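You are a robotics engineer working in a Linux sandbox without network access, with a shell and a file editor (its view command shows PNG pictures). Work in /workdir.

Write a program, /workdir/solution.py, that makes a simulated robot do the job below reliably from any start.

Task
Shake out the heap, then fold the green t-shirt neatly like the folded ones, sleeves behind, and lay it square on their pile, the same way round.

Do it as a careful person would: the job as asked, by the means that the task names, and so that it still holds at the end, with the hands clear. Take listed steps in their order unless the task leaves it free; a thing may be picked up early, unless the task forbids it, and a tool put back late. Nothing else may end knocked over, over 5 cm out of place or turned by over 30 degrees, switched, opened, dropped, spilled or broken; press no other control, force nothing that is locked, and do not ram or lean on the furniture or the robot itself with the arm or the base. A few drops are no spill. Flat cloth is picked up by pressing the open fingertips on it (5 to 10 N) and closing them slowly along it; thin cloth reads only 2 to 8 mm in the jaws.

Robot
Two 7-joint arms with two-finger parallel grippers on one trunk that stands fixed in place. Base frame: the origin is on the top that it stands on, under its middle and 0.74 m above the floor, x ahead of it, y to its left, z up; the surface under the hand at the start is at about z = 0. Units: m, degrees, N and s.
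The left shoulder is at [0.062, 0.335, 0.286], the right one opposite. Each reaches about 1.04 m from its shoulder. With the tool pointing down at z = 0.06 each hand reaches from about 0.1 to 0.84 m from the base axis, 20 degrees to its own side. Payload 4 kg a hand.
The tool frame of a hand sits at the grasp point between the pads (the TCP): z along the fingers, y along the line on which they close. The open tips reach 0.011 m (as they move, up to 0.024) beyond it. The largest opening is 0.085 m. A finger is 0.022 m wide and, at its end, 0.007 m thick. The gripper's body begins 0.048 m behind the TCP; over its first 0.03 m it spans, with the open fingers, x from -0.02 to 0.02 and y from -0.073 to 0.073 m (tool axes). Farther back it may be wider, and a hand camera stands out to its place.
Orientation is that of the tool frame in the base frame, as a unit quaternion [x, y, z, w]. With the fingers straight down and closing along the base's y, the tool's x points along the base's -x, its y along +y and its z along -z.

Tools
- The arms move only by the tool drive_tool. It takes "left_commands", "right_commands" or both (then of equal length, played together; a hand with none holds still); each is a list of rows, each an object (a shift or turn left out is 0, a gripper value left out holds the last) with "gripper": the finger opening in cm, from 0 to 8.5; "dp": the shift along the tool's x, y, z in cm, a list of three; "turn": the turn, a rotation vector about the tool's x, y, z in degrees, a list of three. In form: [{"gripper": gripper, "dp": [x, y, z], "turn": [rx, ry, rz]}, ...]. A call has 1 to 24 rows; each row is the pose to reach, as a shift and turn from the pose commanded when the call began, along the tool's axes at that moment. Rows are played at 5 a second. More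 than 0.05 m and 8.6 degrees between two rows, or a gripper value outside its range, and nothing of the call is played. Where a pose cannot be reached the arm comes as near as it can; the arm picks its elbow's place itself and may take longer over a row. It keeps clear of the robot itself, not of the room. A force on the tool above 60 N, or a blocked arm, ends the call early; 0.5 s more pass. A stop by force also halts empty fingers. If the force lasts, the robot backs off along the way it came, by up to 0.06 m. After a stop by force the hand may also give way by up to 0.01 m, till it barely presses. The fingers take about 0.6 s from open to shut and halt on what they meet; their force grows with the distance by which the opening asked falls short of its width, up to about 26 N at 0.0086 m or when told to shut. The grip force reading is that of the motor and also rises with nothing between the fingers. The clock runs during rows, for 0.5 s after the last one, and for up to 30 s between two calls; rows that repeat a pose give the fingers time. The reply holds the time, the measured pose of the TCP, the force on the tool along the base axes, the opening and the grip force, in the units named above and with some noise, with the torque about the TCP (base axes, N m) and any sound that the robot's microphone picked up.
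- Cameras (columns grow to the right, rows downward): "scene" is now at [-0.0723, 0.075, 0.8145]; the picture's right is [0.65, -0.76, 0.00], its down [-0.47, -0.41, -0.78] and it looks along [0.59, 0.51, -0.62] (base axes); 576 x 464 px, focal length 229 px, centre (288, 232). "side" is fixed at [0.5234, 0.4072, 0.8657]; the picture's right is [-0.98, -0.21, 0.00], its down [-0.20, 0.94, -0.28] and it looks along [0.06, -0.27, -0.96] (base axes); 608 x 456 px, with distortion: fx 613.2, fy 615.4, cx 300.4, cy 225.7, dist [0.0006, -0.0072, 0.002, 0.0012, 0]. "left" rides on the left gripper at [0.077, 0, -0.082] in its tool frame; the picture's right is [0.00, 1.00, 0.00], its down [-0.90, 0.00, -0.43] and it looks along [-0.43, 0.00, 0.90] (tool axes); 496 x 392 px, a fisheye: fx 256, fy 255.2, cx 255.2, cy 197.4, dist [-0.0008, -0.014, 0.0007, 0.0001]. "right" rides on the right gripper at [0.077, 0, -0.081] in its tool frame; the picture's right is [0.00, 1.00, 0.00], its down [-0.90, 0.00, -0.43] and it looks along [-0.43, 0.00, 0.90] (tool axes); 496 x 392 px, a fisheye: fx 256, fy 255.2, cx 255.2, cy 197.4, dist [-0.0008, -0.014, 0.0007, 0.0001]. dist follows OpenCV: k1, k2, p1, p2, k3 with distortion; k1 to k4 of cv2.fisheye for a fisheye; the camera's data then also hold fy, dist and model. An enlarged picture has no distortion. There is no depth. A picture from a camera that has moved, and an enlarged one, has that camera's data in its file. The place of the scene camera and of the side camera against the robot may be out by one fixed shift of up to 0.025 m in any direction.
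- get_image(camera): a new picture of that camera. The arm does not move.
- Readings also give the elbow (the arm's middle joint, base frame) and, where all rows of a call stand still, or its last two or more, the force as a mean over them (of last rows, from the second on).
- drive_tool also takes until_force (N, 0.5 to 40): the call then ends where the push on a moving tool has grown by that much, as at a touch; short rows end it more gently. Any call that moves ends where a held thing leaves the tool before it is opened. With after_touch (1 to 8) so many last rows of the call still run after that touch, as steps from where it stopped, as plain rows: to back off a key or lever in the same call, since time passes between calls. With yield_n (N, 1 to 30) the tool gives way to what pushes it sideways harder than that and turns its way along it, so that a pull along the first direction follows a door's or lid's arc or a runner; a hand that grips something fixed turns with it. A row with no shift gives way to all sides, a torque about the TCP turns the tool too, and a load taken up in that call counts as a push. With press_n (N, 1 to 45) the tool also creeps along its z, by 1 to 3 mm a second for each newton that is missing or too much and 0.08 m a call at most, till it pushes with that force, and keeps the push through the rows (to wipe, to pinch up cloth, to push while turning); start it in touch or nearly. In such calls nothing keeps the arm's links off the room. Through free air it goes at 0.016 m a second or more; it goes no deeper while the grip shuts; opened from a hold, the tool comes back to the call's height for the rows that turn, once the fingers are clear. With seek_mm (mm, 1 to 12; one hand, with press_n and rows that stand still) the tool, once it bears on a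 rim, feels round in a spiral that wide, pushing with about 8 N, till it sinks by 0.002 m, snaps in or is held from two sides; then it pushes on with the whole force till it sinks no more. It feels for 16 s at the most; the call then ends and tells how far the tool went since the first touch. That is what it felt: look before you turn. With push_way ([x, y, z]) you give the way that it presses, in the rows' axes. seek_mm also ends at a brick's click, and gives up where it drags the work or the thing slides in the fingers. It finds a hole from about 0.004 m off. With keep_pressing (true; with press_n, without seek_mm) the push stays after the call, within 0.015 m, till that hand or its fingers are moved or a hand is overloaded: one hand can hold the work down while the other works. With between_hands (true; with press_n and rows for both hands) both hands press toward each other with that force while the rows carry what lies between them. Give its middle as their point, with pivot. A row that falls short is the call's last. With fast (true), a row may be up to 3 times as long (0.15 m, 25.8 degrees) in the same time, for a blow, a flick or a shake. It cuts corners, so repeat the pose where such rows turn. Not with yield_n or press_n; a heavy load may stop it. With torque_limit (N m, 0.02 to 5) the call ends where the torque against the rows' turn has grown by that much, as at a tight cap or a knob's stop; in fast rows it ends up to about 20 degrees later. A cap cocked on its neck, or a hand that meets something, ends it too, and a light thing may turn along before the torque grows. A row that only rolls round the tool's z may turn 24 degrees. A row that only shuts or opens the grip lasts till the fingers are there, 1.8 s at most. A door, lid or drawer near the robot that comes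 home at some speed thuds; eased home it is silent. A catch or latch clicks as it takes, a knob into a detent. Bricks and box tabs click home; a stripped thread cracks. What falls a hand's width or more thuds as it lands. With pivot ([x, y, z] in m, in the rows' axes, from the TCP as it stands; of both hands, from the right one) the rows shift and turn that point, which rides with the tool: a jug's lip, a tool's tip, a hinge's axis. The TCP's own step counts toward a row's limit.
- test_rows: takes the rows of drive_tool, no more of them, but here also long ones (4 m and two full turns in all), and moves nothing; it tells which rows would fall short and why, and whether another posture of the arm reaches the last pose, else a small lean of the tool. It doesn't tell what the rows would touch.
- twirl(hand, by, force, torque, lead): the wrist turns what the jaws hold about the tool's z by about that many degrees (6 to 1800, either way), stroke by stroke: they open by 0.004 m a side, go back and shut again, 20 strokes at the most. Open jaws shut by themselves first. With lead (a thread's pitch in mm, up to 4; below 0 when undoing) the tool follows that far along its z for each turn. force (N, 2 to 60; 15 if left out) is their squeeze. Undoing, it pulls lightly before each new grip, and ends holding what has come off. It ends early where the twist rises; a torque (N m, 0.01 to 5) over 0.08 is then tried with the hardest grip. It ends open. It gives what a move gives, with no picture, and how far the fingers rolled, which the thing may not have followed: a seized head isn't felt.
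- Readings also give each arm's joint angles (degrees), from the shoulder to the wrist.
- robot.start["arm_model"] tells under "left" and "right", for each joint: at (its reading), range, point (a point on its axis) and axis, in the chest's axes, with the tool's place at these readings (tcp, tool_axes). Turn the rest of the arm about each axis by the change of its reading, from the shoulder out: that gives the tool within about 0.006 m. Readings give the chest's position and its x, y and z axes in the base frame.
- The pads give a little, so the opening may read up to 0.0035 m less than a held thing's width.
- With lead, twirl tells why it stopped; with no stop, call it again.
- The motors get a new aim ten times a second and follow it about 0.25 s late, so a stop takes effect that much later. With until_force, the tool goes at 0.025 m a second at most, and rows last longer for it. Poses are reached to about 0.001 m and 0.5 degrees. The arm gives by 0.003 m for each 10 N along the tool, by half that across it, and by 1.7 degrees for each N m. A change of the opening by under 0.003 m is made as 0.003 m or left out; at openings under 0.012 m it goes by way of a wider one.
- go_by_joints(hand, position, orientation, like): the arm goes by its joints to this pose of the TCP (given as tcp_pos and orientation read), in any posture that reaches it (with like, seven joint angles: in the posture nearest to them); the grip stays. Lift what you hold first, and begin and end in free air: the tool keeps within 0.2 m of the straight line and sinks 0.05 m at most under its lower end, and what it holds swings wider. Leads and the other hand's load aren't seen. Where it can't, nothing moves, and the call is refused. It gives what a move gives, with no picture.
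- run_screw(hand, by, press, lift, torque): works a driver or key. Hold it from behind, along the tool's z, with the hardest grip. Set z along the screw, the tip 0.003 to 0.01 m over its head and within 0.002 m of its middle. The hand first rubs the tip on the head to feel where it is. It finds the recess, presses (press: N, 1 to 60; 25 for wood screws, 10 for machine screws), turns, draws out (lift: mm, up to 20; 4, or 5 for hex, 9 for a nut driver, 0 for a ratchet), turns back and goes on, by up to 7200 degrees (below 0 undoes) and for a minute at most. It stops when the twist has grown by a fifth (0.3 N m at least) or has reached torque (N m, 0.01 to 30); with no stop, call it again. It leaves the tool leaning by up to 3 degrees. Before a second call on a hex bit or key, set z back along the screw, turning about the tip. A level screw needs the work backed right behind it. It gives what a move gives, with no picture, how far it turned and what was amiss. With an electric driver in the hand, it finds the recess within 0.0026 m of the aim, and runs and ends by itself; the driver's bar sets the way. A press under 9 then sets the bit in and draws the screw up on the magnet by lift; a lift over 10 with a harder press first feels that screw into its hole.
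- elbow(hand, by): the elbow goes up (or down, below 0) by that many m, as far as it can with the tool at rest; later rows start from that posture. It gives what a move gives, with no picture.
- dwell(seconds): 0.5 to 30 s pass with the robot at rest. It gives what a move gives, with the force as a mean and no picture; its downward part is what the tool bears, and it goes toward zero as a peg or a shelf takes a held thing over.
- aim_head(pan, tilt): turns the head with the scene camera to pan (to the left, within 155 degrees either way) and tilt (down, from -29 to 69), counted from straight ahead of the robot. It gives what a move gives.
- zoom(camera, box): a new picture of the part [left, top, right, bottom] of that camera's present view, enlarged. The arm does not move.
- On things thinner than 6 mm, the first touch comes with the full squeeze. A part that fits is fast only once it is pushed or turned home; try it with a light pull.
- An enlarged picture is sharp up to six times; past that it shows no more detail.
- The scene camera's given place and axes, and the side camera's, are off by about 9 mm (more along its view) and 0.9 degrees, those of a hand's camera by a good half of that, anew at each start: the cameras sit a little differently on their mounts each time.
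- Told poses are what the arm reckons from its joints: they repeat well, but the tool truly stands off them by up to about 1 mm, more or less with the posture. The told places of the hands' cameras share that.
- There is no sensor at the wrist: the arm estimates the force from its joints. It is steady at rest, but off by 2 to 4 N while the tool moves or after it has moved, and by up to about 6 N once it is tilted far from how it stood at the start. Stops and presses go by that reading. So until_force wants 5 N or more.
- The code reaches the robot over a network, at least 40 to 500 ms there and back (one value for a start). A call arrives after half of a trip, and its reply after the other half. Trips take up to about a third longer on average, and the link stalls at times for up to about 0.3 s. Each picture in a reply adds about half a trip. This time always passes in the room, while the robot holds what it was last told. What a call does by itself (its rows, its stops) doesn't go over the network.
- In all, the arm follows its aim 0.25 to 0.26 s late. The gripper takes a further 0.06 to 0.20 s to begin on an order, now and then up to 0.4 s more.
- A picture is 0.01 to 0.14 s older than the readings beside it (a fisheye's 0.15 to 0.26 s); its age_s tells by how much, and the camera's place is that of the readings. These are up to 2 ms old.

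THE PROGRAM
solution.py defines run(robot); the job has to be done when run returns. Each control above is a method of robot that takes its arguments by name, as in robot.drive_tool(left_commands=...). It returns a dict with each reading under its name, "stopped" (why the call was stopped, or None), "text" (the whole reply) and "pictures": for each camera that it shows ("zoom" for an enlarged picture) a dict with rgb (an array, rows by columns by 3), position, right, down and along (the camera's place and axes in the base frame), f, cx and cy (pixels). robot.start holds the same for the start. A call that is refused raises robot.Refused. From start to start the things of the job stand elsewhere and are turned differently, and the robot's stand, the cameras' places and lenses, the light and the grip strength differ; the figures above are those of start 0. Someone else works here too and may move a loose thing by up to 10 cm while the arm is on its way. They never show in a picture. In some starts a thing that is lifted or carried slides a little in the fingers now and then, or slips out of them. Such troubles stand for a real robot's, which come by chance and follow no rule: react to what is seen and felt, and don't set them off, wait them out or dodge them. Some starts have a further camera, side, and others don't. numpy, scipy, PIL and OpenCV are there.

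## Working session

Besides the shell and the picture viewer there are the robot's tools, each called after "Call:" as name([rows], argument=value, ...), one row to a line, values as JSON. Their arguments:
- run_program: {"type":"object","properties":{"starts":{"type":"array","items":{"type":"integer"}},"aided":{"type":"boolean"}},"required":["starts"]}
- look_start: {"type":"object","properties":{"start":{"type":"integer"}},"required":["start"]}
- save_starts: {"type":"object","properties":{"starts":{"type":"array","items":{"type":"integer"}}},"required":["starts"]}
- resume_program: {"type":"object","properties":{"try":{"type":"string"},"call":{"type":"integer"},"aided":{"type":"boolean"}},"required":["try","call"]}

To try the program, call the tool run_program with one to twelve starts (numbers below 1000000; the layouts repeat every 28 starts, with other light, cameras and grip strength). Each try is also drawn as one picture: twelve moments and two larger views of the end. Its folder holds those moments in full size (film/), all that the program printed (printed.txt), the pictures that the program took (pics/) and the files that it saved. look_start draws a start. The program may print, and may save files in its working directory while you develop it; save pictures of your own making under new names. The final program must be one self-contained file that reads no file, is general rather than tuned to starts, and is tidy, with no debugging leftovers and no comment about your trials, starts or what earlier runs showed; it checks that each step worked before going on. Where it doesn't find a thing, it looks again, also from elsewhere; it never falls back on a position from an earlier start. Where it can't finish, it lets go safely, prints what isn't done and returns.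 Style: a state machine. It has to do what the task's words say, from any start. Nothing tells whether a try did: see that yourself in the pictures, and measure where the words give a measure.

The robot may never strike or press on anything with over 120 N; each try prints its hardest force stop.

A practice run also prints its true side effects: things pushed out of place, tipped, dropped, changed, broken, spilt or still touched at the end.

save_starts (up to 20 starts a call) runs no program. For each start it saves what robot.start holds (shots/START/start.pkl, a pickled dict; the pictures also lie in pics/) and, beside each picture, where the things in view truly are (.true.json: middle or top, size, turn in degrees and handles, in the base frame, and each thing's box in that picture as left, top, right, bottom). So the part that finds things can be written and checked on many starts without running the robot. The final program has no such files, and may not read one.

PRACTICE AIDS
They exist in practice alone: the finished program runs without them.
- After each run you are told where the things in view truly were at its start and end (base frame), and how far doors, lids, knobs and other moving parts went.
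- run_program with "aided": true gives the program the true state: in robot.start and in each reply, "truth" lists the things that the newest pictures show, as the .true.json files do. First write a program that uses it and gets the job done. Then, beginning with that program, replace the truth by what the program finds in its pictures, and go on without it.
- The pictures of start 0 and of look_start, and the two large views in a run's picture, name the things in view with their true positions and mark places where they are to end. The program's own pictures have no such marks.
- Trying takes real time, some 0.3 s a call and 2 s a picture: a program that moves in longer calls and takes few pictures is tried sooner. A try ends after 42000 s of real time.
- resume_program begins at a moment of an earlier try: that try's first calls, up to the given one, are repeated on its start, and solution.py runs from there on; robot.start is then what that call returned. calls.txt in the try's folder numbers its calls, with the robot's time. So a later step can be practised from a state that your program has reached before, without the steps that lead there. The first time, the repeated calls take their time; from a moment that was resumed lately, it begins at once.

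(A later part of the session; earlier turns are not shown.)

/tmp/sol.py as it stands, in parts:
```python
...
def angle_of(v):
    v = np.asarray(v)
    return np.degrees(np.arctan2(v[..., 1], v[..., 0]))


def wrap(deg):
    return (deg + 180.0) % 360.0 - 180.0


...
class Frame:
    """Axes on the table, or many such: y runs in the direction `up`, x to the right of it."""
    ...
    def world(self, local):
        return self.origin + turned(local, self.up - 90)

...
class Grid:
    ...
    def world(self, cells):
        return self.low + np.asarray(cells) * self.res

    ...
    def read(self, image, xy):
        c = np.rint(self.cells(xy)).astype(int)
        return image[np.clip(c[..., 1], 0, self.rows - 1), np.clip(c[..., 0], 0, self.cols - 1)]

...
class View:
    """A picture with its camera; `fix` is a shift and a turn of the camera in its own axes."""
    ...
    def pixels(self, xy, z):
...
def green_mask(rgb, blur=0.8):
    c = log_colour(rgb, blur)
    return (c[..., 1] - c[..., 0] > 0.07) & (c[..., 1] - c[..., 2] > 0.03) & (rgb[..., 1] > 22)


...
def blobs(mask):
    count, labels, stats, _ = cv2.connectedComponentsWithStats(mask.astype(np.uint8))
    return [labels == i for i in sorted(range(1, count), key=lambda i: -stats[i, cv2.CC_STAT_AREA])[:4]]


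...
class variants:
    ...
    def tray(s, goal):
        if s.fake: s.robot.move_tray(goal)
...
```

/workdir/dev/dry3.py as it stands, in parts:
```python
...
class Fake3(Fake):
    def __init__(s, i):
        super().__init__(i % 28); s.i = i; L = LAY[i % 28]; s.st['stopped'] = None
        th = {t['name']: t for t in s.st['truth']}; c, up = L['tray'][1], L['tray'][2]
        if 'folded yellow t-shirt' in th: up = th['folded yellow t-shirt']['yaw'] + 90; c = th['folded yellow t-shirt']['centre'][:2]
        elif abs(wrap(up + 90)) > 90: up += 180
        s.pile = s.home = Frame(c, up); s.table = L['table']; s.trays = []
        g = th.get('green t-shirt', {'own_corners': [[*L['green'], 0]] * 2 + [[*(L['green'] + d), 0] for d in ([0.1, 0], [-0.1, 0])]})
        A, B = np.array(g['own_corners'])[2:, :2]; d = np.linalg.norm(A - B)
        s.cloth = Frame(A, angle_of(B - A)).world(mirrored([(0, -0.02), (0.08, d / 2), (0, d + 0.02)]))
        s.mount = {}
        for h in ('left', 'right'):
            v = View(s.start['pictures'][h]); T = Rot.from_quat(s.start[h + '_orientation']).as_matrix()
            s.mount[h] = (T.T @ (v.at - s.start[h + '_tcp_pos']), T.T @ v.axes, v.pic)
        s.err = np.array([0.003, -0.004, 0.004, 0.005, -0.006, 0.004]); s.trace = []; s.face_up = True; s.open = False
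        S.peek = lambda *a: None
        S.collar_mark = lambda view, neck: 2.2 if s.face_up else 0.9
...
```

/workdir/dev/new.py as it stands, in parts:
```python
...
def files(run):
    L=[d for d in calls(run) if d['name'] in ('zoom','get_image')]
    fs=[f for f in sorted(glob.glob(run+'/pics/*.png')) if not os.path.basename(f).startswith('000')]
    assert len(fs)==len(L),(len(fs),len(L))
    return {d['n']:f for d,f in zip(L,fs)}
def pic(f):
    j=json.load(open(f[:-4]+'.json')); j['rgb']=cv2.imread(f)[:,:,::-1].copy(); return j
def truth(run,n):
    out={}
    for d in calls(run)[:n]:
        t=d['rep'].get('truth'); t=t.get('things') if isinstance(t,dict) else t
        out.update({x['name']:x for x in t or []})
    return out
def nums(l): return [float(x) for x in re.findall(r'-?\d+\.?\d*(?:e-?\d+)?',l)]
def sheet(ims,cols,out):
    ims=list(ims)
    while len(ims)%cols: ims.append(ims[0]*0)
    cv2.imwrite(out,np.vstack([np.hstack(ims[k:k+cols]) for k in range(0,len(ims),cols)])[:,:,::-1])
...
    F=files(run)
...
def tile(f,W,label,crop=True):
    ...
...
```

```bash
cd /workdir && cat >> dev/new.py <<'EOF'
def looks(run, key='LOOK'):
    F=files(run)
    return [(tag,int(n),F[int(n)]) for tag,n in re.findall(rf'^{key} (.*?) call (\d+)',open(run+'/debug.txt').read(),re.M)]
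def tile(f,W,label,crop=True):
    im=cv2.imread(f)[:,:,::-1].copy()
    if crop:
        b=blobs(green_mask(im))
        if b:
            ys,xs=np.nonzero(b[0]); h=int(max(np.ptp(xs),np.ptp(ys))*0.5*1.12+22); cx,cy=(xs.min()+xs.max())//2,(ys.min()+ys.max())//2
            im=cv2.copyMakeBorder(im,400,400,400,400,cv2.BORDER_CONSTANT)[400+cy-h:400+cy+h,400+cx-h:400+cx+h]
    k=W/max(im.shape[:2]); im=cv2.resize(im,None,fx=k,fy=k,interpolation=cv2.INTER_AREA if k<1 else cv2.INTER_CUBIC)[:W,:W]
    im=cv2.copyMakeBorder(im,0,W-im.shape[0],0,W-im.shape[1],cv2.BORDER_CONSTANT)
    cv2.putText(im,label,(3,14),0,0.5,(0,0,255),2); return im
def upright(f, c, up, half, W, z, label=''):
    u=(np.arange(W)-W/2)*2*half/W; X,Y=np.meshgrid(u,-u); v=View(pic(f))
    uv=v.pixels(Frame(c,up).world(np.dstack([X,Y])),z).astype(np.float32)
    im=cv2.remap(v.rgb,uv[...,0],uv[...,1],cv2.INTER_CUBIC); cv2.putText(im,label,(3,14),0,0.45,(255,255,255),1,cv2.LINE_AA); return im
def runs(n): return sorted(glob.glob(f'/workdir/runs/{n}_start*'),key=lambda r:int(r.split('start')[-1]))
EOF
cat > dev/res.py <<'EOF'
from new import *
# usage: res.py RUN : one line and one picture for each lay on the pile
ims=[]
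for run in runs(sys.argv[1]):
    s=run.split('start')[-1]; F=files(run); seen=set(); txt=open(run+'/debug.txt').read().split('\n')
    for k,l in enumerate(txt):
        if l.startswith('TRAY'): tray=nums(l)
        if l.startswith('RESULT'):
            n=int(l.split()[-1]); key=l.split('neat')[0].split('err')[0]; t=truth(run,n).get('green t-shirt',{})
            if key in seen and 'all' not in sys.argv: continue
            seen.add(key); print(l[7:].replace('  ',' '),'top',t.get('top_z'))
            up=min((tray[4]+a for a in (0,180)),key=lambda a:abs(wrap(a-angle_of(np.array(t['top_edge_middle'][:2] if 'top_edge_middle' in t else (0,0))-tray[2:4]))))
            ims.append(upright(F[n],tray[2:4],up,0.175,300,0.06,f"{s} #{n} lay{l.split()[3]} top {t.get('top_z')}"))
sheet(ims,6,'/workdir/view/a.jpg')
EOF
python3 - <<'EOF'
import sys; sys.path.insert(0,'/workdir/dev')
from new import *
print(truth('runs/013_start74',190)['green t-shirt'].keys())
EOF
python3 dev/res.py 013
```

```text
dict_keys(['name', 'centre', 'corners', 'top_z', 'own_corners', 'lies_open', 'neck'])
57 lay 1 [0.027, 0.06, 0.016, 0.0, 0.008] err [0.001 0.006 1.843] size 0.212 0.251 stray 0.005 fill 0.915 neat False call 200 top 0.088
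57 lay 2 [0.036, 0.06, 0.008, 0.0, 0.0] err [-0.003 0.01 -4.209] size 0.217 0.242 stray 0.009 fill 0.918 neat False call 234 top 0.09
57 lay 3 [0.036, 0.03, 0.008, 0.0, 0.0] err [ 0.005 0.007 -4.699] size 0.22 0.236 stray 0.011 fill 0.93 neat False call 257 top 0.082
58 lay 1 [0.036, 0.03, 0.016, 0.025, 0.008] err [-0.001 0.006 -0.278] size 0.202 0.237 stray 0.004 fill 0.944 neat True call 166 top 0.082
58 lay 2 [0.027, 0.06, 0.008, 0.025, 0.008] err [-0.002 0.005 -0.542] size 0.201 0.235 stray 0.004 fill 0.948 neat True call 182 top 0.082
60 lay 1 [0.027, 0.03, 0.008, 0.0, 0.008] err [-0.001 0.012 0.896] size 0.202 0.238 stray 0.006 fill 0.943 neat False call 148 top 0.085
60 lay 2 [0.027, 0.06, 0.016, 0.025, 0.008] err [-0.001 0.011 0.93 ] size 0.203 0.241 stray 0.007 fill 0.93 neat False call 162 top 0.085
60 lay 3 [0.036, 0.06, 0.008, 0.025, 0.008] err [-0.002 0.01  1.109] size 0.203 0.239 stray 0.006 fill 0.935 neat True call 169 top 0.085
62 lay 1 [0.027, 0.06, 0.016, 0.025, 0.008] err [ 0.009 0.007 -3.834] size 0.204 0.249 stray 0.006 fill 0.945 neat False call 129 top 0.083
62 lay 2 [0.036, 0.03, 0.008, 0.0, 0.008] err [ 0.001 0.011 -0.206] size 0.214 0.235 stray 0.005 fill 0.948 neat False call 159 top 0.08
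62 lay 3 [0.036, 0.06, 0.008, 0.025, 0.008] err [-0.003 0.001 -1.539] size 0.219 0.235 stray 0.011 fill 0.939 neat False call 180 top 0.077
70 lay 1 [0.036, 0.03, 0.008, 0.025, 0.0] err [-0.002 0.009 -0.792] size 0.192 0.243 stray 0.003 fill 0.939 neat True call 174 top 0.084
70 lay 2 [0.027, 0.03, 0.016, 0.025, 0.008] err [-0.002 0.008 -0.823] size 0.192 0.24 stray 0.003 fill 0.942 neat True call 194 top 0.084
72 lay 1 [0.036, 0.06, 0.016, 0.0, 0.0] err [-0.006 0.005 3.094] size 0.193 0.236 stray 0.004 fill 0.958 neat True call 151 top 0.084
72 lay 2 [0.027, 0.03, 0.008, 0.0, 0.008] err [ 0.004 0.01 -1.596] size 0.206 0.241 stray 0.009 fill 0.94 neat False call 172 top 0.08
72 lay 3 [0.036, 0.03, 0.008, 0.025, 0.008] err [ 0.008 0.005 -4.276] size 0.217 0.245 stray 0.009 fill 0.923 neat False call 193 top 0.077
73 lay 1 [0.036, 0.03, 0.016, 0.0, 0.0] err [0.002 0.011 0.519] size 0.2 0.238 stray 0.006 fill 0.941 neat True call 179 top 0.089
73 lay 2 [0.027, 0.06, 0.016, 0.025, 0.0] err [0.  0.012 0.43 ] size 0.201 0.239 stray 0.006 fill 0.939 neat True call 199 top 0.088
74 lay 1 [0.027, 0.06, 0.008, 0.025, 0.008] err [-0.001 0.01 -1.61 ] size 0.217 0.242 stray 0.007 fill 0.933 neat False call 129 top 0.078
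74 lay 2 [0.036, 0.06, 0.016, 0.0, 0.008] err [-0.   0.011 0.843] size 0.238 0.235 stray 0.012 fill 0.907 neat False call 159 top 0.077
74 lay 3 [0.036, 0.06, 0.008, 0.0, 0.008] err [0.003 0.007 1.362] size 0.242 0.229 stray 0.014 fill 0.916 neat False call 180 top 0.08
```

View /workdir/view/a.jpg

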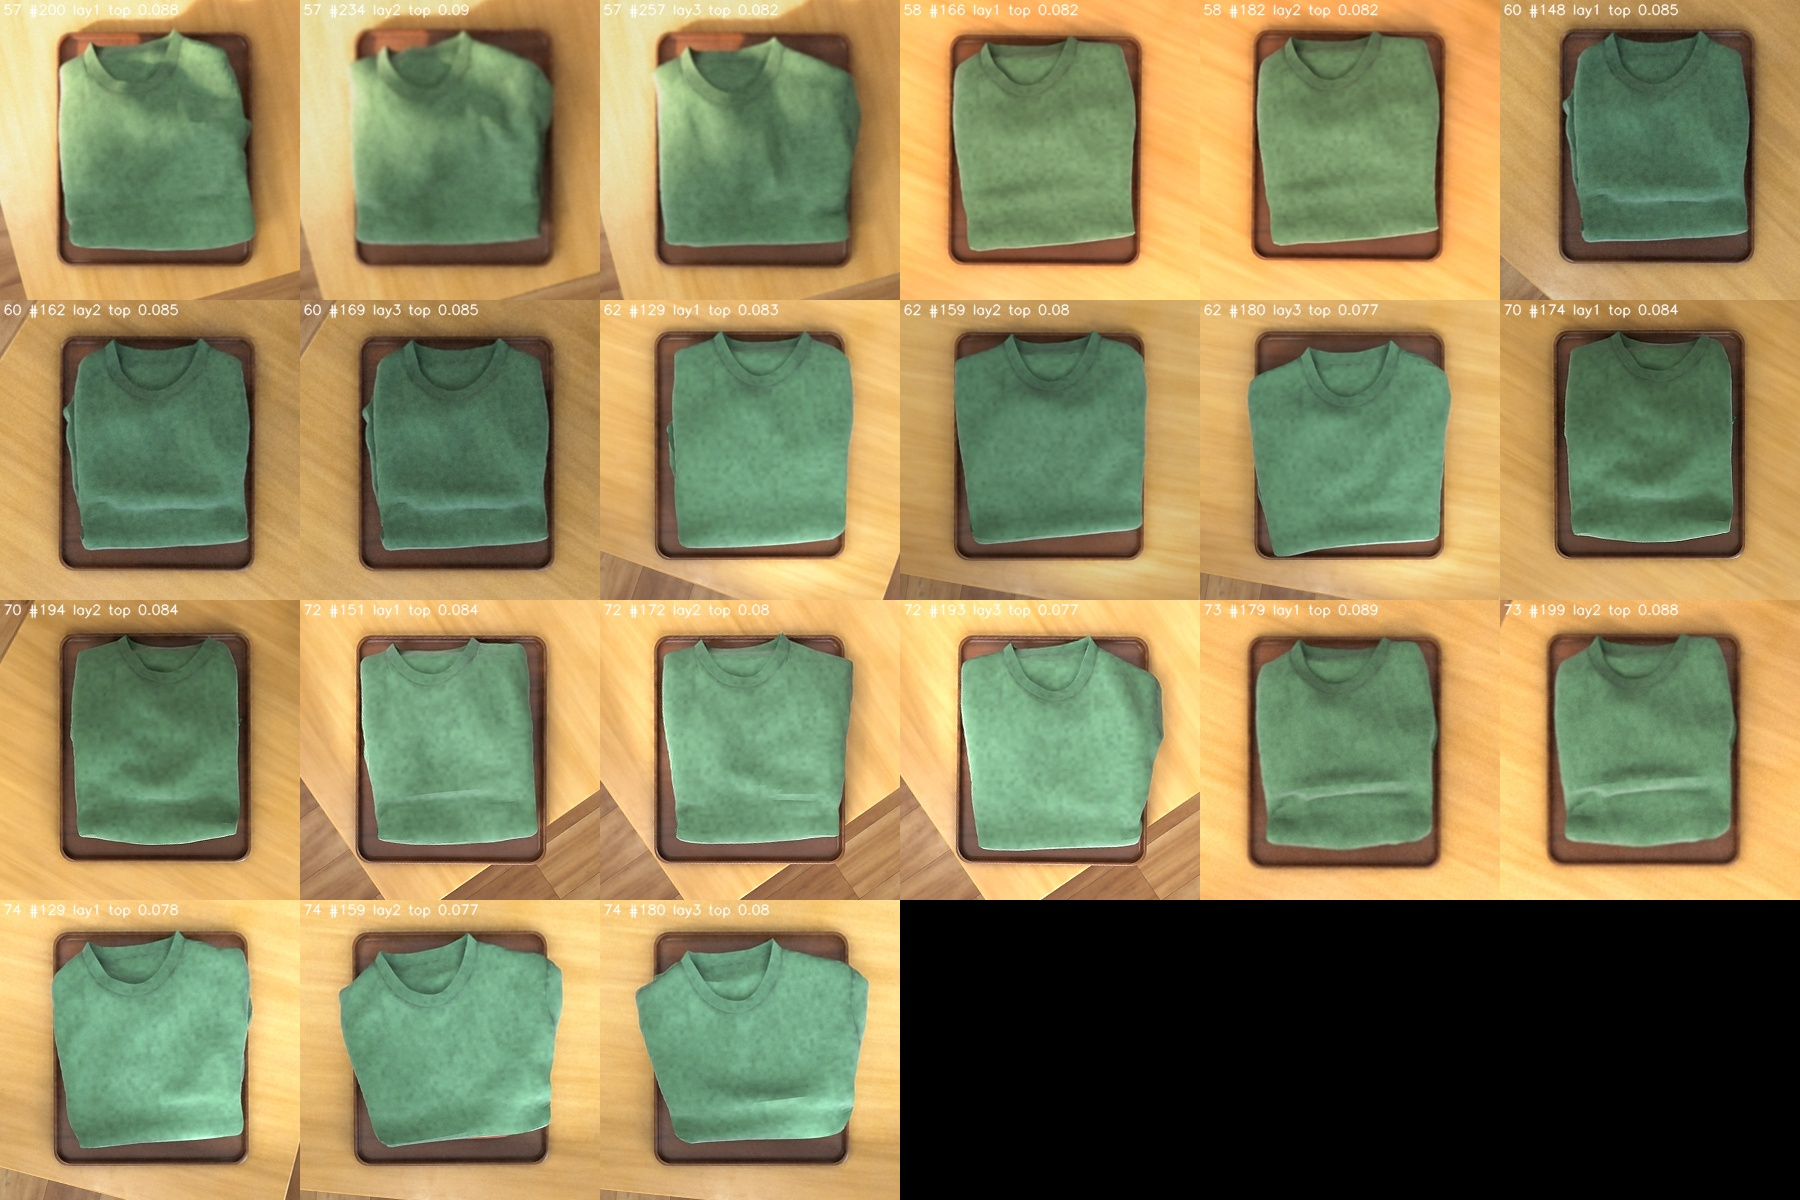

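```bash
cd /workdir && wc -l src/*.py && cat src/d_plan.py
```

```text
  238 src/a_vis.py
  237 src/b_cloth.py
  228 src/c_rig.py
  223 src/d_plan.py
  211 src/e_hands.py
  411 src/f_job.py
   24 src/g_dbg.py
 1572 total
from c_rig import *  #CUT
# ---------------------------------------------------------------- Where to work

SPOTS = Grid((0.08, -0.6), (0.8, 0.66), 0.015).xy.reshape(-1, 2)
FEET = (((0.0, 0.0), 0.07), (shoulder('left'), 0.06), (shoulder('right'), 0.06))
LEVELS = {'upright': (0.0, 0), 'low': (0.02, 20), 'middle': (0.22, 36), 'high': (0.45, 50)}
EDGE_LEANS = np.array([0, 6, -6, 12, -12, 18, -18, 24, -24])
LEAN_APART, RIM_LEAN = 12.0, 12.0


def patch(*rows):
    """Points across a shape that is given as (y, half width) rows."""
    return np.array([(x, y) for y, half in rows for x in np.linspace(-half, half, 7)])


HUNG_BY_TIPS = patch((0, 0.2), (0.07, 0.18), (0.14, 0.17), (0.21, 0.17), (0.29, 0.17))
PACK_ROOM = trace(rectangle((0.24, 0.3)) + (0, 0.105), 0.06)
LYING_OPEN = patch((-0.02, 0.17), (0.07, 0.17), (0.15, 0.165), (0.23, 0.205), (0.305, 0.255), (0.37, 0.14), (0.42, 0.06))


def pinch_rooms(hand, xy, inward, base=0.0, z=0.0):
    """The arm's room for a pinch across an edge, at each lean along that edge."""
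    extra = EDGE_LEANS.reshape((-1,) + (1,) * (np.ndim(xy) - 1))
    return np.minimum(reach_margin(hand, xy, z, extra[..., None] * unit(inward + 90) + base), 0.04 - 0.0012 * np.abs(extra))


def leans_apart(places):
    """Two hands that work close together lean away from each other."""
    if len(places) == 1:
        return {h: np.zeros(2) for h in places}
    gap = places['right'] - places['left']
    return {h: SIDE[h] * LEAN_APART * np.clip((0.32 - norm(gap)) / 0.07, 0, 1) * unit(angle_of(gap)) for h in HANDS}


def pinch_leans(bites):
    """The leans that give the hands most room at their bites, and the least room that is left."""
    leans, rooms = leans_apart({h: b.at for h, b in bites.items()}), []
    for hand, bite in bites.items():
        along = unit(bite.inward + 90)
        base = (leans[hand] @ along) * along + math.degrees(bite.thick / bite.opening) * unit(bite.inward)
        options = pinch_rooms(hand, bite.at, bite.inward, base, bite.floor)
        leans[hand] = base + EDGE_LEANS[options.argmax()] * along
        rooms.append(options.max())
    return leans, min(rooms)


def pair_room(left, right):
    return min(pinch_leans({'left': left, 'right': right})[1], arms_apart(left.at, right.at))


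@functools.lru_cache(maxsize=None)
def reach_map(hand, level):
    if level in LEVELS:
        return least_lean(hand, ROOM.xy, LEVELS[level][0], most=LEVELS[level][1])[1]
    return pinch_rooms(hand, ROOM.xy, level).max(0)


def reach(hand, xy, level):
    """The room of a hand at a named level, or in a pinch whose level is the direction in which it closes."""
    return ROOM.read(reach_map(hand, level if level in LEVELS else round(level / 10) % 18 * 10), xy)


def both_reach(*stations):
    """The least room of the two hands over stations (level, left, right)."""
    return np.minimum.reduce([room for level, a, b in stations
                              for room in (reach('left', a, level), reach('right', b, level), arms_apart(a, b))])


def either_way(*stations):
    return np.maximum(both_reach(*stations), both_reach(*[(level, b, a) for level, a, b in stations]))


def fold_room(hem):
    """The room of the hands in all the folds of a shirt that lies open."""
    def at(x, y):
        return hem.world((x, y))
    sides = [either_way((hem.up + 90, at(s * 0.155, 0.015), at(s * 0.235, 0.32)), ('low', at(s * 0.03, 0.015), at(-s * 0.05, 0.32)))
             for s in (-1, 1)]
    half = both_reach(*[(level, at(-0.072, y), at(0.072, y)) for level, y in ((hem.up, 0), (hem.up, 0.2), ('low', 0.39))])
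    return np.minimum.reduce([*sides, half])


def pack_places(fold):
    """Where the two hands hold a pack by its folded edge, if they face the frame's way."""
    return [fold.world((-SIDE[h] * 0.074, 0.01)) for h in HANDS]


def stacking_room(pile):
    """For two hands that lay a pack on the pile: their room, their lean at the end and their twists on the way."""
    aim, rooms, twists = wrap(pile.up + 180), [], []
    for y, z in ((0.22, 0.24), (0.07, 0.12), (-0.08, 0.012)):
        tips = pack_places(pile.moved(0, y, 180))
        leans, room = zip(*[least_lean(h, xy, PILE_TOP + z, LEAN_APART * unit(aim - 90 * SIDE[h])) for h, xy in zip(HANDS, tips)])
        rooms += [*room, arms_apart(*tips), arms_apart(*map(wrist_over, tips, leans)) - 0.04]
        twists.append([aim - bearing(h, xy) for h, xy in zip(HANDS, tips)])
    return np.minimum.reduce(rooms), np.maximum(*map(norm, leans)), np.array(twists)


def twist_room(twists, places):
    """The room in the last joints for these twists after a pinch at these places, one camera at least turned outward."""
    first = [[facing(*places) - bearing(h, xy)] for h, xy in zip(HANDS, places)]
    low, high = np.minimum(twists.min(0), first), np.maximum(twists.max(0), first)
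    most = [np.maximum(high + quarters, -low - quarters).max(0) for quarters in ([[90], [-90]], 90, -90)]
    return (MOST_TWIST - np.minimum.reduce(most)) * 0.002


def trailed(frame, shift):
    """Where a frame ends if its origin is drawn along a straight line and its body trails behind."""
    back = angle_of(-shift)
    slant = np.tan(np.radians(wrap(frame.up - back)) / 2) * np.exp(-norm(shift) / 0.17)
    return Frame(frame.origin + shift, back + 2 * np.degrees(np.arctan(slant)))


def rim_grip(tray):
    """Where the fingertips go on the tray's rim, in the middle of the side by the collars, and their lean."""
    return tray.world((0, TRAY_SIZE[1] / 2 - 0.002)), RIM_LEAN * unit(tray.up + 180)


def rating(hands, cloth):
    """Room for the hands and for the cloth as one figure, in which any lack counts heavily."""
    lack = np.minimum(2 * hands, 0) + np.minimum(cloth, 0)
    return np.minimum(2 * hands, 0.04) + np.minimum(cloth, 0.03) + 3 * lack + 0.05 * (hands + cloth)


def best_spot(score):
    """The best score for a lay toward the robot, and the frame at which that lay ends."""
    found = []
    for up in range(-110, 111, 5):
        value = score(Frame(SPOTS, up)) - 0.00005 * abs(up)
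        found.append((value.max(), Frame(SPOTS[value.argmax()], up)))
    return max(found, key=lambda f: f[0])


class Bench:
    """The table with the robot's feet and the tray on it."""

    def __init__(self, table, tray):
        self.tray = tray
        self.on_table = ROOM.depth(ROOM.fill(table))
        self.off_feet = np.minimum.reduce([norm(ROOM.xy - foot) - radius for foot, radius in FEET])
        self.off_tray = -ROOM.depth(ROOM.fill(tray.world(rectangle(TRAY_SIZE))))
        self.free = np.minimum.reduce([self.on_table, self.off_feet, self.off_tray])

    def room(self, xy):
        return ROOM.read(self.free, xy)

    def floor(self, xy):
        """The height of what lies under the cloth at this place."""
        beyond = np.abs(self.tray.local(xy))
        return PILE_TOP if (beyond < np.array(PILE_SIZE) / 2 + 0.005).all() else TRAY_TOP * (beyond < np.array(TRAY_SIZE) / 2).all()

    def lay_room(self, end, span, hang, shape):
        """The room of the hands and of the cloth in a lay that ends at y = 0."""
        x, at = span / 2, end.world
        hands = both_reach(*[(level, at((-x, y)), at((x, y))) for level, y in (('low', 0), ('middle', hang / 2), ('high', hang + 0.06))])
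        clear = [ROOM.read(self.off_tray, at((s * x, y))) - 0.07 for s in (-1, 1) for y in (-0.03, 0.03, 0.09)]
        return np.minimum.reduce([hands, *clear]), np.minimum.reduce([self.room(at(p)) for p in shape])

    def drag_target(self, bites):
        """Which hand drags which of two bites where, so that both hands reach them after; and where the other ends."""
        found = []
        for (bite, rest), hand in itertools.product((bites, bites[::-1]), HANDS):
            gap = norm(SPOTS - rest.at)
            trailing = SPOTS + (rest.at - SPOTS) * np.minimum(1, 0.34 / (gap + 1e-6))[:, None]
            hands = np.minimum(either_way(('upright', SPOTS, trailing)) - 0.03, reach(hand, SPOTS, 'low'))
            cloth = np.minimum.reduce([self.room(SPOTS) - 0.05, self.room((SPOTS + trailing) / 2) - 0.06, self.room(trailing)])
            value = rating(np.minimum(hands, reach(hand, bite.at, bite.inward)), cloth)
            value -= 0.08 * norm(SPOTS - bite.at) + 0.5 * np.maximum(0.27 - gap, 0)
            found.append((value.max(), hand, bite, SPOTS[value.argmax()], trailing[value.argmax()]))
        log('DRAG', max(f[0] for f in found))  #DBG
        return max(found, key=lambda f: f[0])[1:]

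    def tray_moves(self, hand):
        """The places to which this hand can slide the tray, and the points that its rim passes on the way to each."""
        spots = np.vstack([self.tray.origin, SPOTS[norm(SPOTS - self.tray.origin) < 0.42]])
        turns = np.array(sorted(range(-120, 121, 10), key=abs))
        goals = Frame(np.repeat(spots, len(turns), 0), self.tray.up + np.tile(turns, len(spots)))
        rim, passed = np.vstack([trace(rectangle(TRAY_SIZE), 0.05), (0, TRAY_SIZE[1] / 2 + 0.015)]), []
        for share in np.linspace(1, 0.2, 5):
            tray = self.tray.toward(goals, share)
            (xy, lean), points = rim_grip(tray), np.stack([tray.world(p) for p in rim], 1)
            free = np.minimum.reduce([ROOM.read(self.on_table, tray.origin) - 0.115, reach_margin(hand, xy, 0.0, lean) - 0.005,
                                      ROOM.read(self.off_feet, points).min(1) - 0.015]) > 0
            free[0] = True
            goals, passed = goals.picked(free), [p[free] for p in (*passed, points)]
        return goals, np.hstack(passed)

    def pack_moves(self, fold):
        """The places to which both hands can draw a pack by its folded edge."""
        for far, turn in itertools.product(np.arange(0.06, 0.31, 0.04), range(-45, 46, 15)):
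            way = [trailed(fold, share * far * unit(fold.up + 180 + turn)) for share in (0.3, 0.6, 1.0)]
            room = both_reach(*[(f.up, *pack_places(f)) for f in way], ('low', *pack_places(way[-1].moved(0, -0.03))))
            if room > 0.015 and all(self.room(f.world(PACK_ROOM)).min() > 0 for f in way):
                yield way[-1]

    def tray_costs(self, goals, lean):
        moved = np.arange(len(lean)) > 0
        return 0.002 * lean + 0.02 * moved + 0.03 * norm(goals.origin - self.tray.origin) + 0.0001 * np.abs(goals.up - self.tray.up)

    def stacking_plan(self, hand, fold):
        """Where to draw the pack and where to slide the tray (None: leave it), so that both hands can stack them."""
        goals, passed = self.tray_moves(hand)
        (room, lean, twists), found = stacking_room(goals), []
        for pack in (fold, *self.pack_moves(fold)):
            value = 10 * np.minimum(np.minimum(room, twist_room(twists, pack_places(pack))), 0.015) - self.tray_costs(goals, lean)
            value[1:][ROOM.read(ROOM.fill(pack.world(PACK_ROOM)), passed[1:]).any(1)] = -np.inf
            value -= 0.025 * (pack is not fold) + 0.03 * norm(pack.origin - fold.origin)
            best = value.argmax()
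            found.append((value[best], None if pack is fold else pack, goals.picked(best) if best else None))
            found[-1] += (room[best], twist_room(twists, pack_places(pack))[best], lean[best])  #DBG
        best = max(found, key=lambda f: f[0]); log('PLAN stack', best[0], 'pack', best[1] and np.array(fold.offset_to(best[1])), 'tray', best[2] and np.array([*best[2].origin, wrap(best[2].up), best[2].up - self.tray.up]), 'room', *best[3:])  #DBG
        return max(found, key=lambda f: f[0])[1:3]

    def restacking_plan(self, hand):
        """Where to slide the tray (None: leave it), so that both hands can take the pack from the pile and lay it again."""
        goals = self.tray_moves(hand)[0]
        room, lean, _ = stacking_room(goals)
        for h, xy in zip(HANDS, pack_places(goals.moved(0, -0.1, 180))):
            base = LEAN_APART * unit(goals.up + 90 * SIDE[h]) + 7 * unit(goals.up)
            room = np.minimum(room, pinch_rooms(h, xy, goals.up, base, PILE_TOP).max(0))
        best = (10 * np.minimum(room, 0.015) - self.tray_costs(goals, lean)).argmax()
        log('PLAN restack', goals.picked(best).origin, wrap(goals.up[best]), room[best], room[0])  #DBG
        return goals.picked(best) if best else None
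```

```bash
cd /workdir && cat src/e_hands.py
```

```text
from d_plan import *  #CUT
# ---------------------------------------------------------------- Handling cloth

class Bite:
    """A pinch across an edge: one finger lands `deep` inside it, the other beside it."""

    def __init__(self, edge, inward, deep, thick=0.0, floor=0.0):
        self.inward, self.thick, self.floor, self.opening = inward, thick, floor, deep + 0.011
        self.grip = edge + deep * unit(inward)
        self.at = self.grip - self.opening / 2 * unit(inward)


def shared_out(bites):
    """The hands for one or two bites."""
    if len(bites) == 1:
        return {max(HANDS, key=lambda h: pinch_rooms(h, bites[0].at, bites[0].inward).max()): bites[0]}
    order = max((bites, bites[::-1]), key=lambda b: pair_room(*b) + 0.1 * arms_apart(b[0].at, b[1].at))
    return dict(zip(HANDS, order))


def headings_for(bites, stations):
    """Wrist headings for the bites that last through the stations (places, turn), the cameras not facing each other."""
    options = {}
    for hand, bite in bites.items():
        options[hand] = []
        for heading in wrap(bite.inward + 90) + np.arange(-360, 361, 180):
            twist = max(abs(heading + turn - bearing(hand, at[hand])) for at, turn in [({hand: bite.at}, 0), *stations])
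            gap = bites[OTHER[hand]].at - bite.at if len(bites) > 1 else np.ones(2)
            options[hand].append((twist + 30 * max(twist - MOST_TWIST, 0), norm(gap) < 0.25 and gap @ unit(heading) > 0, heading))
    best = min(itertools.product(*options.values()), key=lambda c: sum(o[0] for o in c) + 100 * sum(o[1] for o in c) ** 4)
    log('headings', best)  #DBG
    return {h: o[2] for h, o in zip(options, best)}


class Hands:
    """Pinching, folding and letting go of cloth, and sliding the tray."""

    def __init__(self, rig):
        self.rig, self.taken = rig, {}

    def come_down(self, low, above):
        """Bring the hands over these poses and down to a height above them; an idle hand is parked."""
        rig = self.rig
        goals = {h: within_reach(h, low[h][:2], HOVER + 0.01, low[h][3], low[h][4:6]) if h in low else parked(h) for h in HANDS}
        rig.travel({h: goals[h] for h in sorted(HANDS, key=lambda h: (h in low, -rig.off(h, parked(h))))})
        rig.move({h: within_reach(h, p[:2], p[2] + above, p[3], p[4:6], p[6]) for h, p in low.items()})

    def touch_down(self, low):
        for _ in range(2):
            self.rig.feel(low, 12)
            if all(self.rig.pose(h)[2] < p[2] + 0.012 for h, p in low.items()):
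                return
        raise Failed('something is in the way of the fingers')

    def pinch(self, bites, headings, outline):
        """Press the open fingertips on the cloth and close them along it."""
        rig, (leans, room) = self.rig, pinch_leans(bites)
        if room < -0.012:
            raise Failed('the cloth is out of reach')
        low = {h: pose(b.at, b.floor + 0.006 + b.thick + 0.0002 * norm(leans[h]), headings[h], leans[h], b.opening) for h, b in bites.items()}
        log('pinch', low, room)  #DBG
        self.come_down(low, 0.05)
        if not all(outline.still_at(rig.picture(h), b.at) for h, b in bites.items()):
            raise Failed('the shirt has been moved')
        self.touch_down(low)
        self.taken = {h: rig.pose(h) for h in bites}
        stopped = rig.play({h: [p] * 3 + [shifted(p, grip=0.0)] for h, p in self.taken.items()}, press_n=7)
        if stopped:
            raise Failed(stopped)
        self.check_hold()

    def check_hold(self):
        for hand in self.taken:
            if self.rig.opening(hand) < 0.001:
                raise Failed(f'the {hand} hand holds no cloth')

    def let_go(self, way=0.0, sweep=0.0):
        """Open, brush the edge on in the way it travelled, and rise."""
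        rig, paths = self.rig, {}
        for hand in self.taken:
            p = rig.pose(hand)
            paths[hand] = [shifted(p, grip=min(rig.opening(hand) + 0.022, WIDE_OPEN)), shifted(p),
                           *[within_reach(hand, p[:2] + far * unit(way), p[2] + up, p[3], p[4:6])
                             for far, up in ((sweep, 0), (sweep + 0.008, 0.04))]]
        rig.move(paths, 0.1)
        self.taken = {}

    def put_back(self):
        """Lower what the hands still hold to where they took it, and let go."""
        rig = self.rig
        if self.taken:
            now = {h: rig.pose(h) for h in self.taken}
            if any(norm(now[h][:3] - p[:3]) > 0.03 for h, p in self.taken.items()):
                over = {h: within_reach(h, p[:2], p[2] + 0.05, p[3], p[4:6]) for h, p in self.taken.items()}
                rig.play(rig.rows({h: [shifted(now[h], z=max(0.08 - now[h][2], 0)), over[h]] for h in now}, 0.15))
                rig.feel({h: shifted(rig.pose(h), z=p[2] + 0.005 - rig.pose(h)[2]) for h, p in self.taken.items()}, 12)
            self.let_go()

    def fold(self, bites, outline, line, across, heights, sweep, widen=0.0):
        """Turn the held edge over the line through the point `line`, in the direction `across`."""
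        way = unit(across)
        radius = {h: (line - b.grip) @ way for h, b in bites.items()}
        middle = np.mean([b.at for b in bites.values()], 0)
        ends = {h: b.grip + (2 * radius[h] - 0.01 - b.opening / 4) * way + widen * unit(angle_of(b.at - middle))
                for h, b in bites.items()}
        headings, apart = headings_for(bites, [(ends, 0)]), leans_apart(ends)
        self.pinch(bites, headings, outline)
        path = {h: [] for h in bites}
        for share in np.linspace(0, 1, math.ceil(max(6, 3 * max(radius.values()) / 0.034)) + 1)[1:]:
            along, rise = (1 - math.cos(math.pi * share)) / 2, math.sin(math.pi * share)
            for h, b in bites.items():
                z = 0.004 + along * (heights[h] - 0.004) + 0.8 * radius[h] * rise
                lean = along * apart[h] + (1 - along) * self.taken[h][4:6]
                path[h].append(within_reach(h, b.at + along * (ends[h] - b.at), z, headings[h], lean))
        self.rig.move(path, rest=1)
        self.let_go(across, sweep)

    def slide_tray(self, hand, tray, goal):
        """Take the tray by its rim and slide it along the table."""
        rig, turn = self.rig, wrap(goal.up - tray.up)
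        rim = Bite(tray.world((0, TRAY_SIZE[1] / 2 + 0.003)), tray.up + 180, 0.021)
        heading = headings_for({hand: rim}, [({hand: rim_grip(goal)[0]}, turn)])[hand]
        path = []
        for share in np.linspace(0, 1, 9):
            xy, lean = rim_grip(tray.toward(goal, share))
            path.append(pose(xy, 0.005, heading + share * turn, lean))
        self.come_down({hand: shifted(path[0], grip=rim.opening)}, 0.065)
        self.touch_down({hand: path[0]})
        rig.move({hand: [path[0], shifted(path[0], grip=0.0), path[0]]}, 0.05)
        try:
            if rig.opening(hand) < 0.002:
                raise Failed('the fingers missed the rim of the tray')
            stopped = rig.play(rig.rows({hand: path[1:]}, 0.05, rest=1), until_force=20)
            if stopped:
                raise Failed(stopped)
        finally:
            p = rig.pose(hand)
            rig.move({hand: [shifted(p, grip=rim.opening), shifted(p), shifted(p, -0.1 * np.radians(p[4:6]), 0.1)]}, 0.12)


class Carry:
    """Two hands that hold one edge and move as one, to lay the cloth so that they end at y = 0 of the frame `end`.

    Their state is the place and height of their middle, the direction in which they face and their distance.
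    The cloth hangs by `hang` and is drawn along by `drag` once it lies; `sign` is the left hand's side in `end`.
    """

    def __init__(self, hands, bites, outline, end, sign, span, hang, drag=0.04, floor=0.0):
        self.hands, self.rig = hands, hands.rig
        self.end, self.sign, self.span, self.hang, self.drag, self.floor = end, sign, span, hang, drag, floor
        left, right = bites['left'], bites['right']
        self.now = np.array([*(left.at + right.at) / 2, max(left.floor, right.floor), facing(left.at, right.at), norm(left.at - right.at)])
        self.body = unit(left.inward) + unit(right.inward)
        stations = [self.state(0, 0), self.top()]
        headings = headings_for(bites, [(self.places(s), s[3] - self.now[3]) for s in stations])
        self.offset = {h: headings[h] - self.now[3] for h in HANDS}
        hands.pinch(bites, headings, outline)

    def state(self, y, z):
        return np.array([*self.end.world((0, y)), self.floor + z, wrap(self.end.up + 90 + 90 * self.sign), self.span])

    def top(self):
        return self.state(self.hang + self.drag + 0.02, self.hang + 0.04)

    def places(self, state):
        return {h: state[:2] + SIDE[h] * state[4] / 2 * unit(state[3] + 90) for h in HANDS}

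    def poses(self, states, step=0.036):
        path = {h: [] for h in HANDS}
        for state in states:
            change = state - self.now
            count = max(1, math.ceil(max((norm(change[:3]) + abs(change[4]) / 2) / step, abs(change[3]) / 6)))
            for s in np.linspace(self.now, state, count + 1)[1:]:
                places = self.places(s)
                for h, lean in leans_apart(places).items():
                    path[h].append(within_reach(h, places[h], s[2], self.offset[h] + s[3], lean))
            self.now = state
        return path

    def lift(self):
        clear, top = self.now + [0, 0, 0.04, 0, 0], self.top()
        free = self.now + [*(0.15 * self.hang * self.body), 0, 0, 0]
        free += 0.3 * (top - free)
        free[2] = top[2] - 0.03
        self.rig.move(self.poses([clear, free, top]), rest=1)
        self.hands.check_hold()

    def stretch(self, most):
        """Draw the hands apart till the cloth is taut."""
        self.rig.feel({h: path[-1] for h, path in self.poses([np.append(self.now[:4], most)], 1.0).items()}, 5)
        self.hands.check_hold()
        self.span = self.now[4] = norm(self.rig.pose('left')[:2] - self.rig.pose('right')[:2]) - 0.015
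        log('SPAN', self.span)  #DBG

    def shake(self):
        top = self.now
        self.rig.move(self.poses([top - [0, 0, 0.07, 0, 0], top] * 3, 0.1), 0.7, rest=1)
        self.hands.check_hold()

    def draw(self, fold, sweep):
        """Draw the cloth along the table from where its held edge lies."""
        way = [trailed(fold, share * (self.end.origin - fold.origin)) for share in np.linspace(0.2, 1, 5)]
        states = [np.array([*f.origin, 0.02, wrap(f.up), self.span]) for f in way]
        self.rig.move(self.poses([*states, self.state(0, 0.01)], 0.028), rest=1)
        self.hands.let_go(self.end.up + 180, sweep)

    def lay(self, height, sweep=0.0):
        states = [self.state(self.hang + self.drag, self.hang + 0.005), self.state(self.drag, height + 0.008), self.state(0, height)]
        self.rig.move(self.poses(states), rest=1)
        self.floor and peek(self.rig, self.end.world((0, 0.08)), 'held')  #DBG
        self.hands.let_go(self.end.up + 180, sweep)
```

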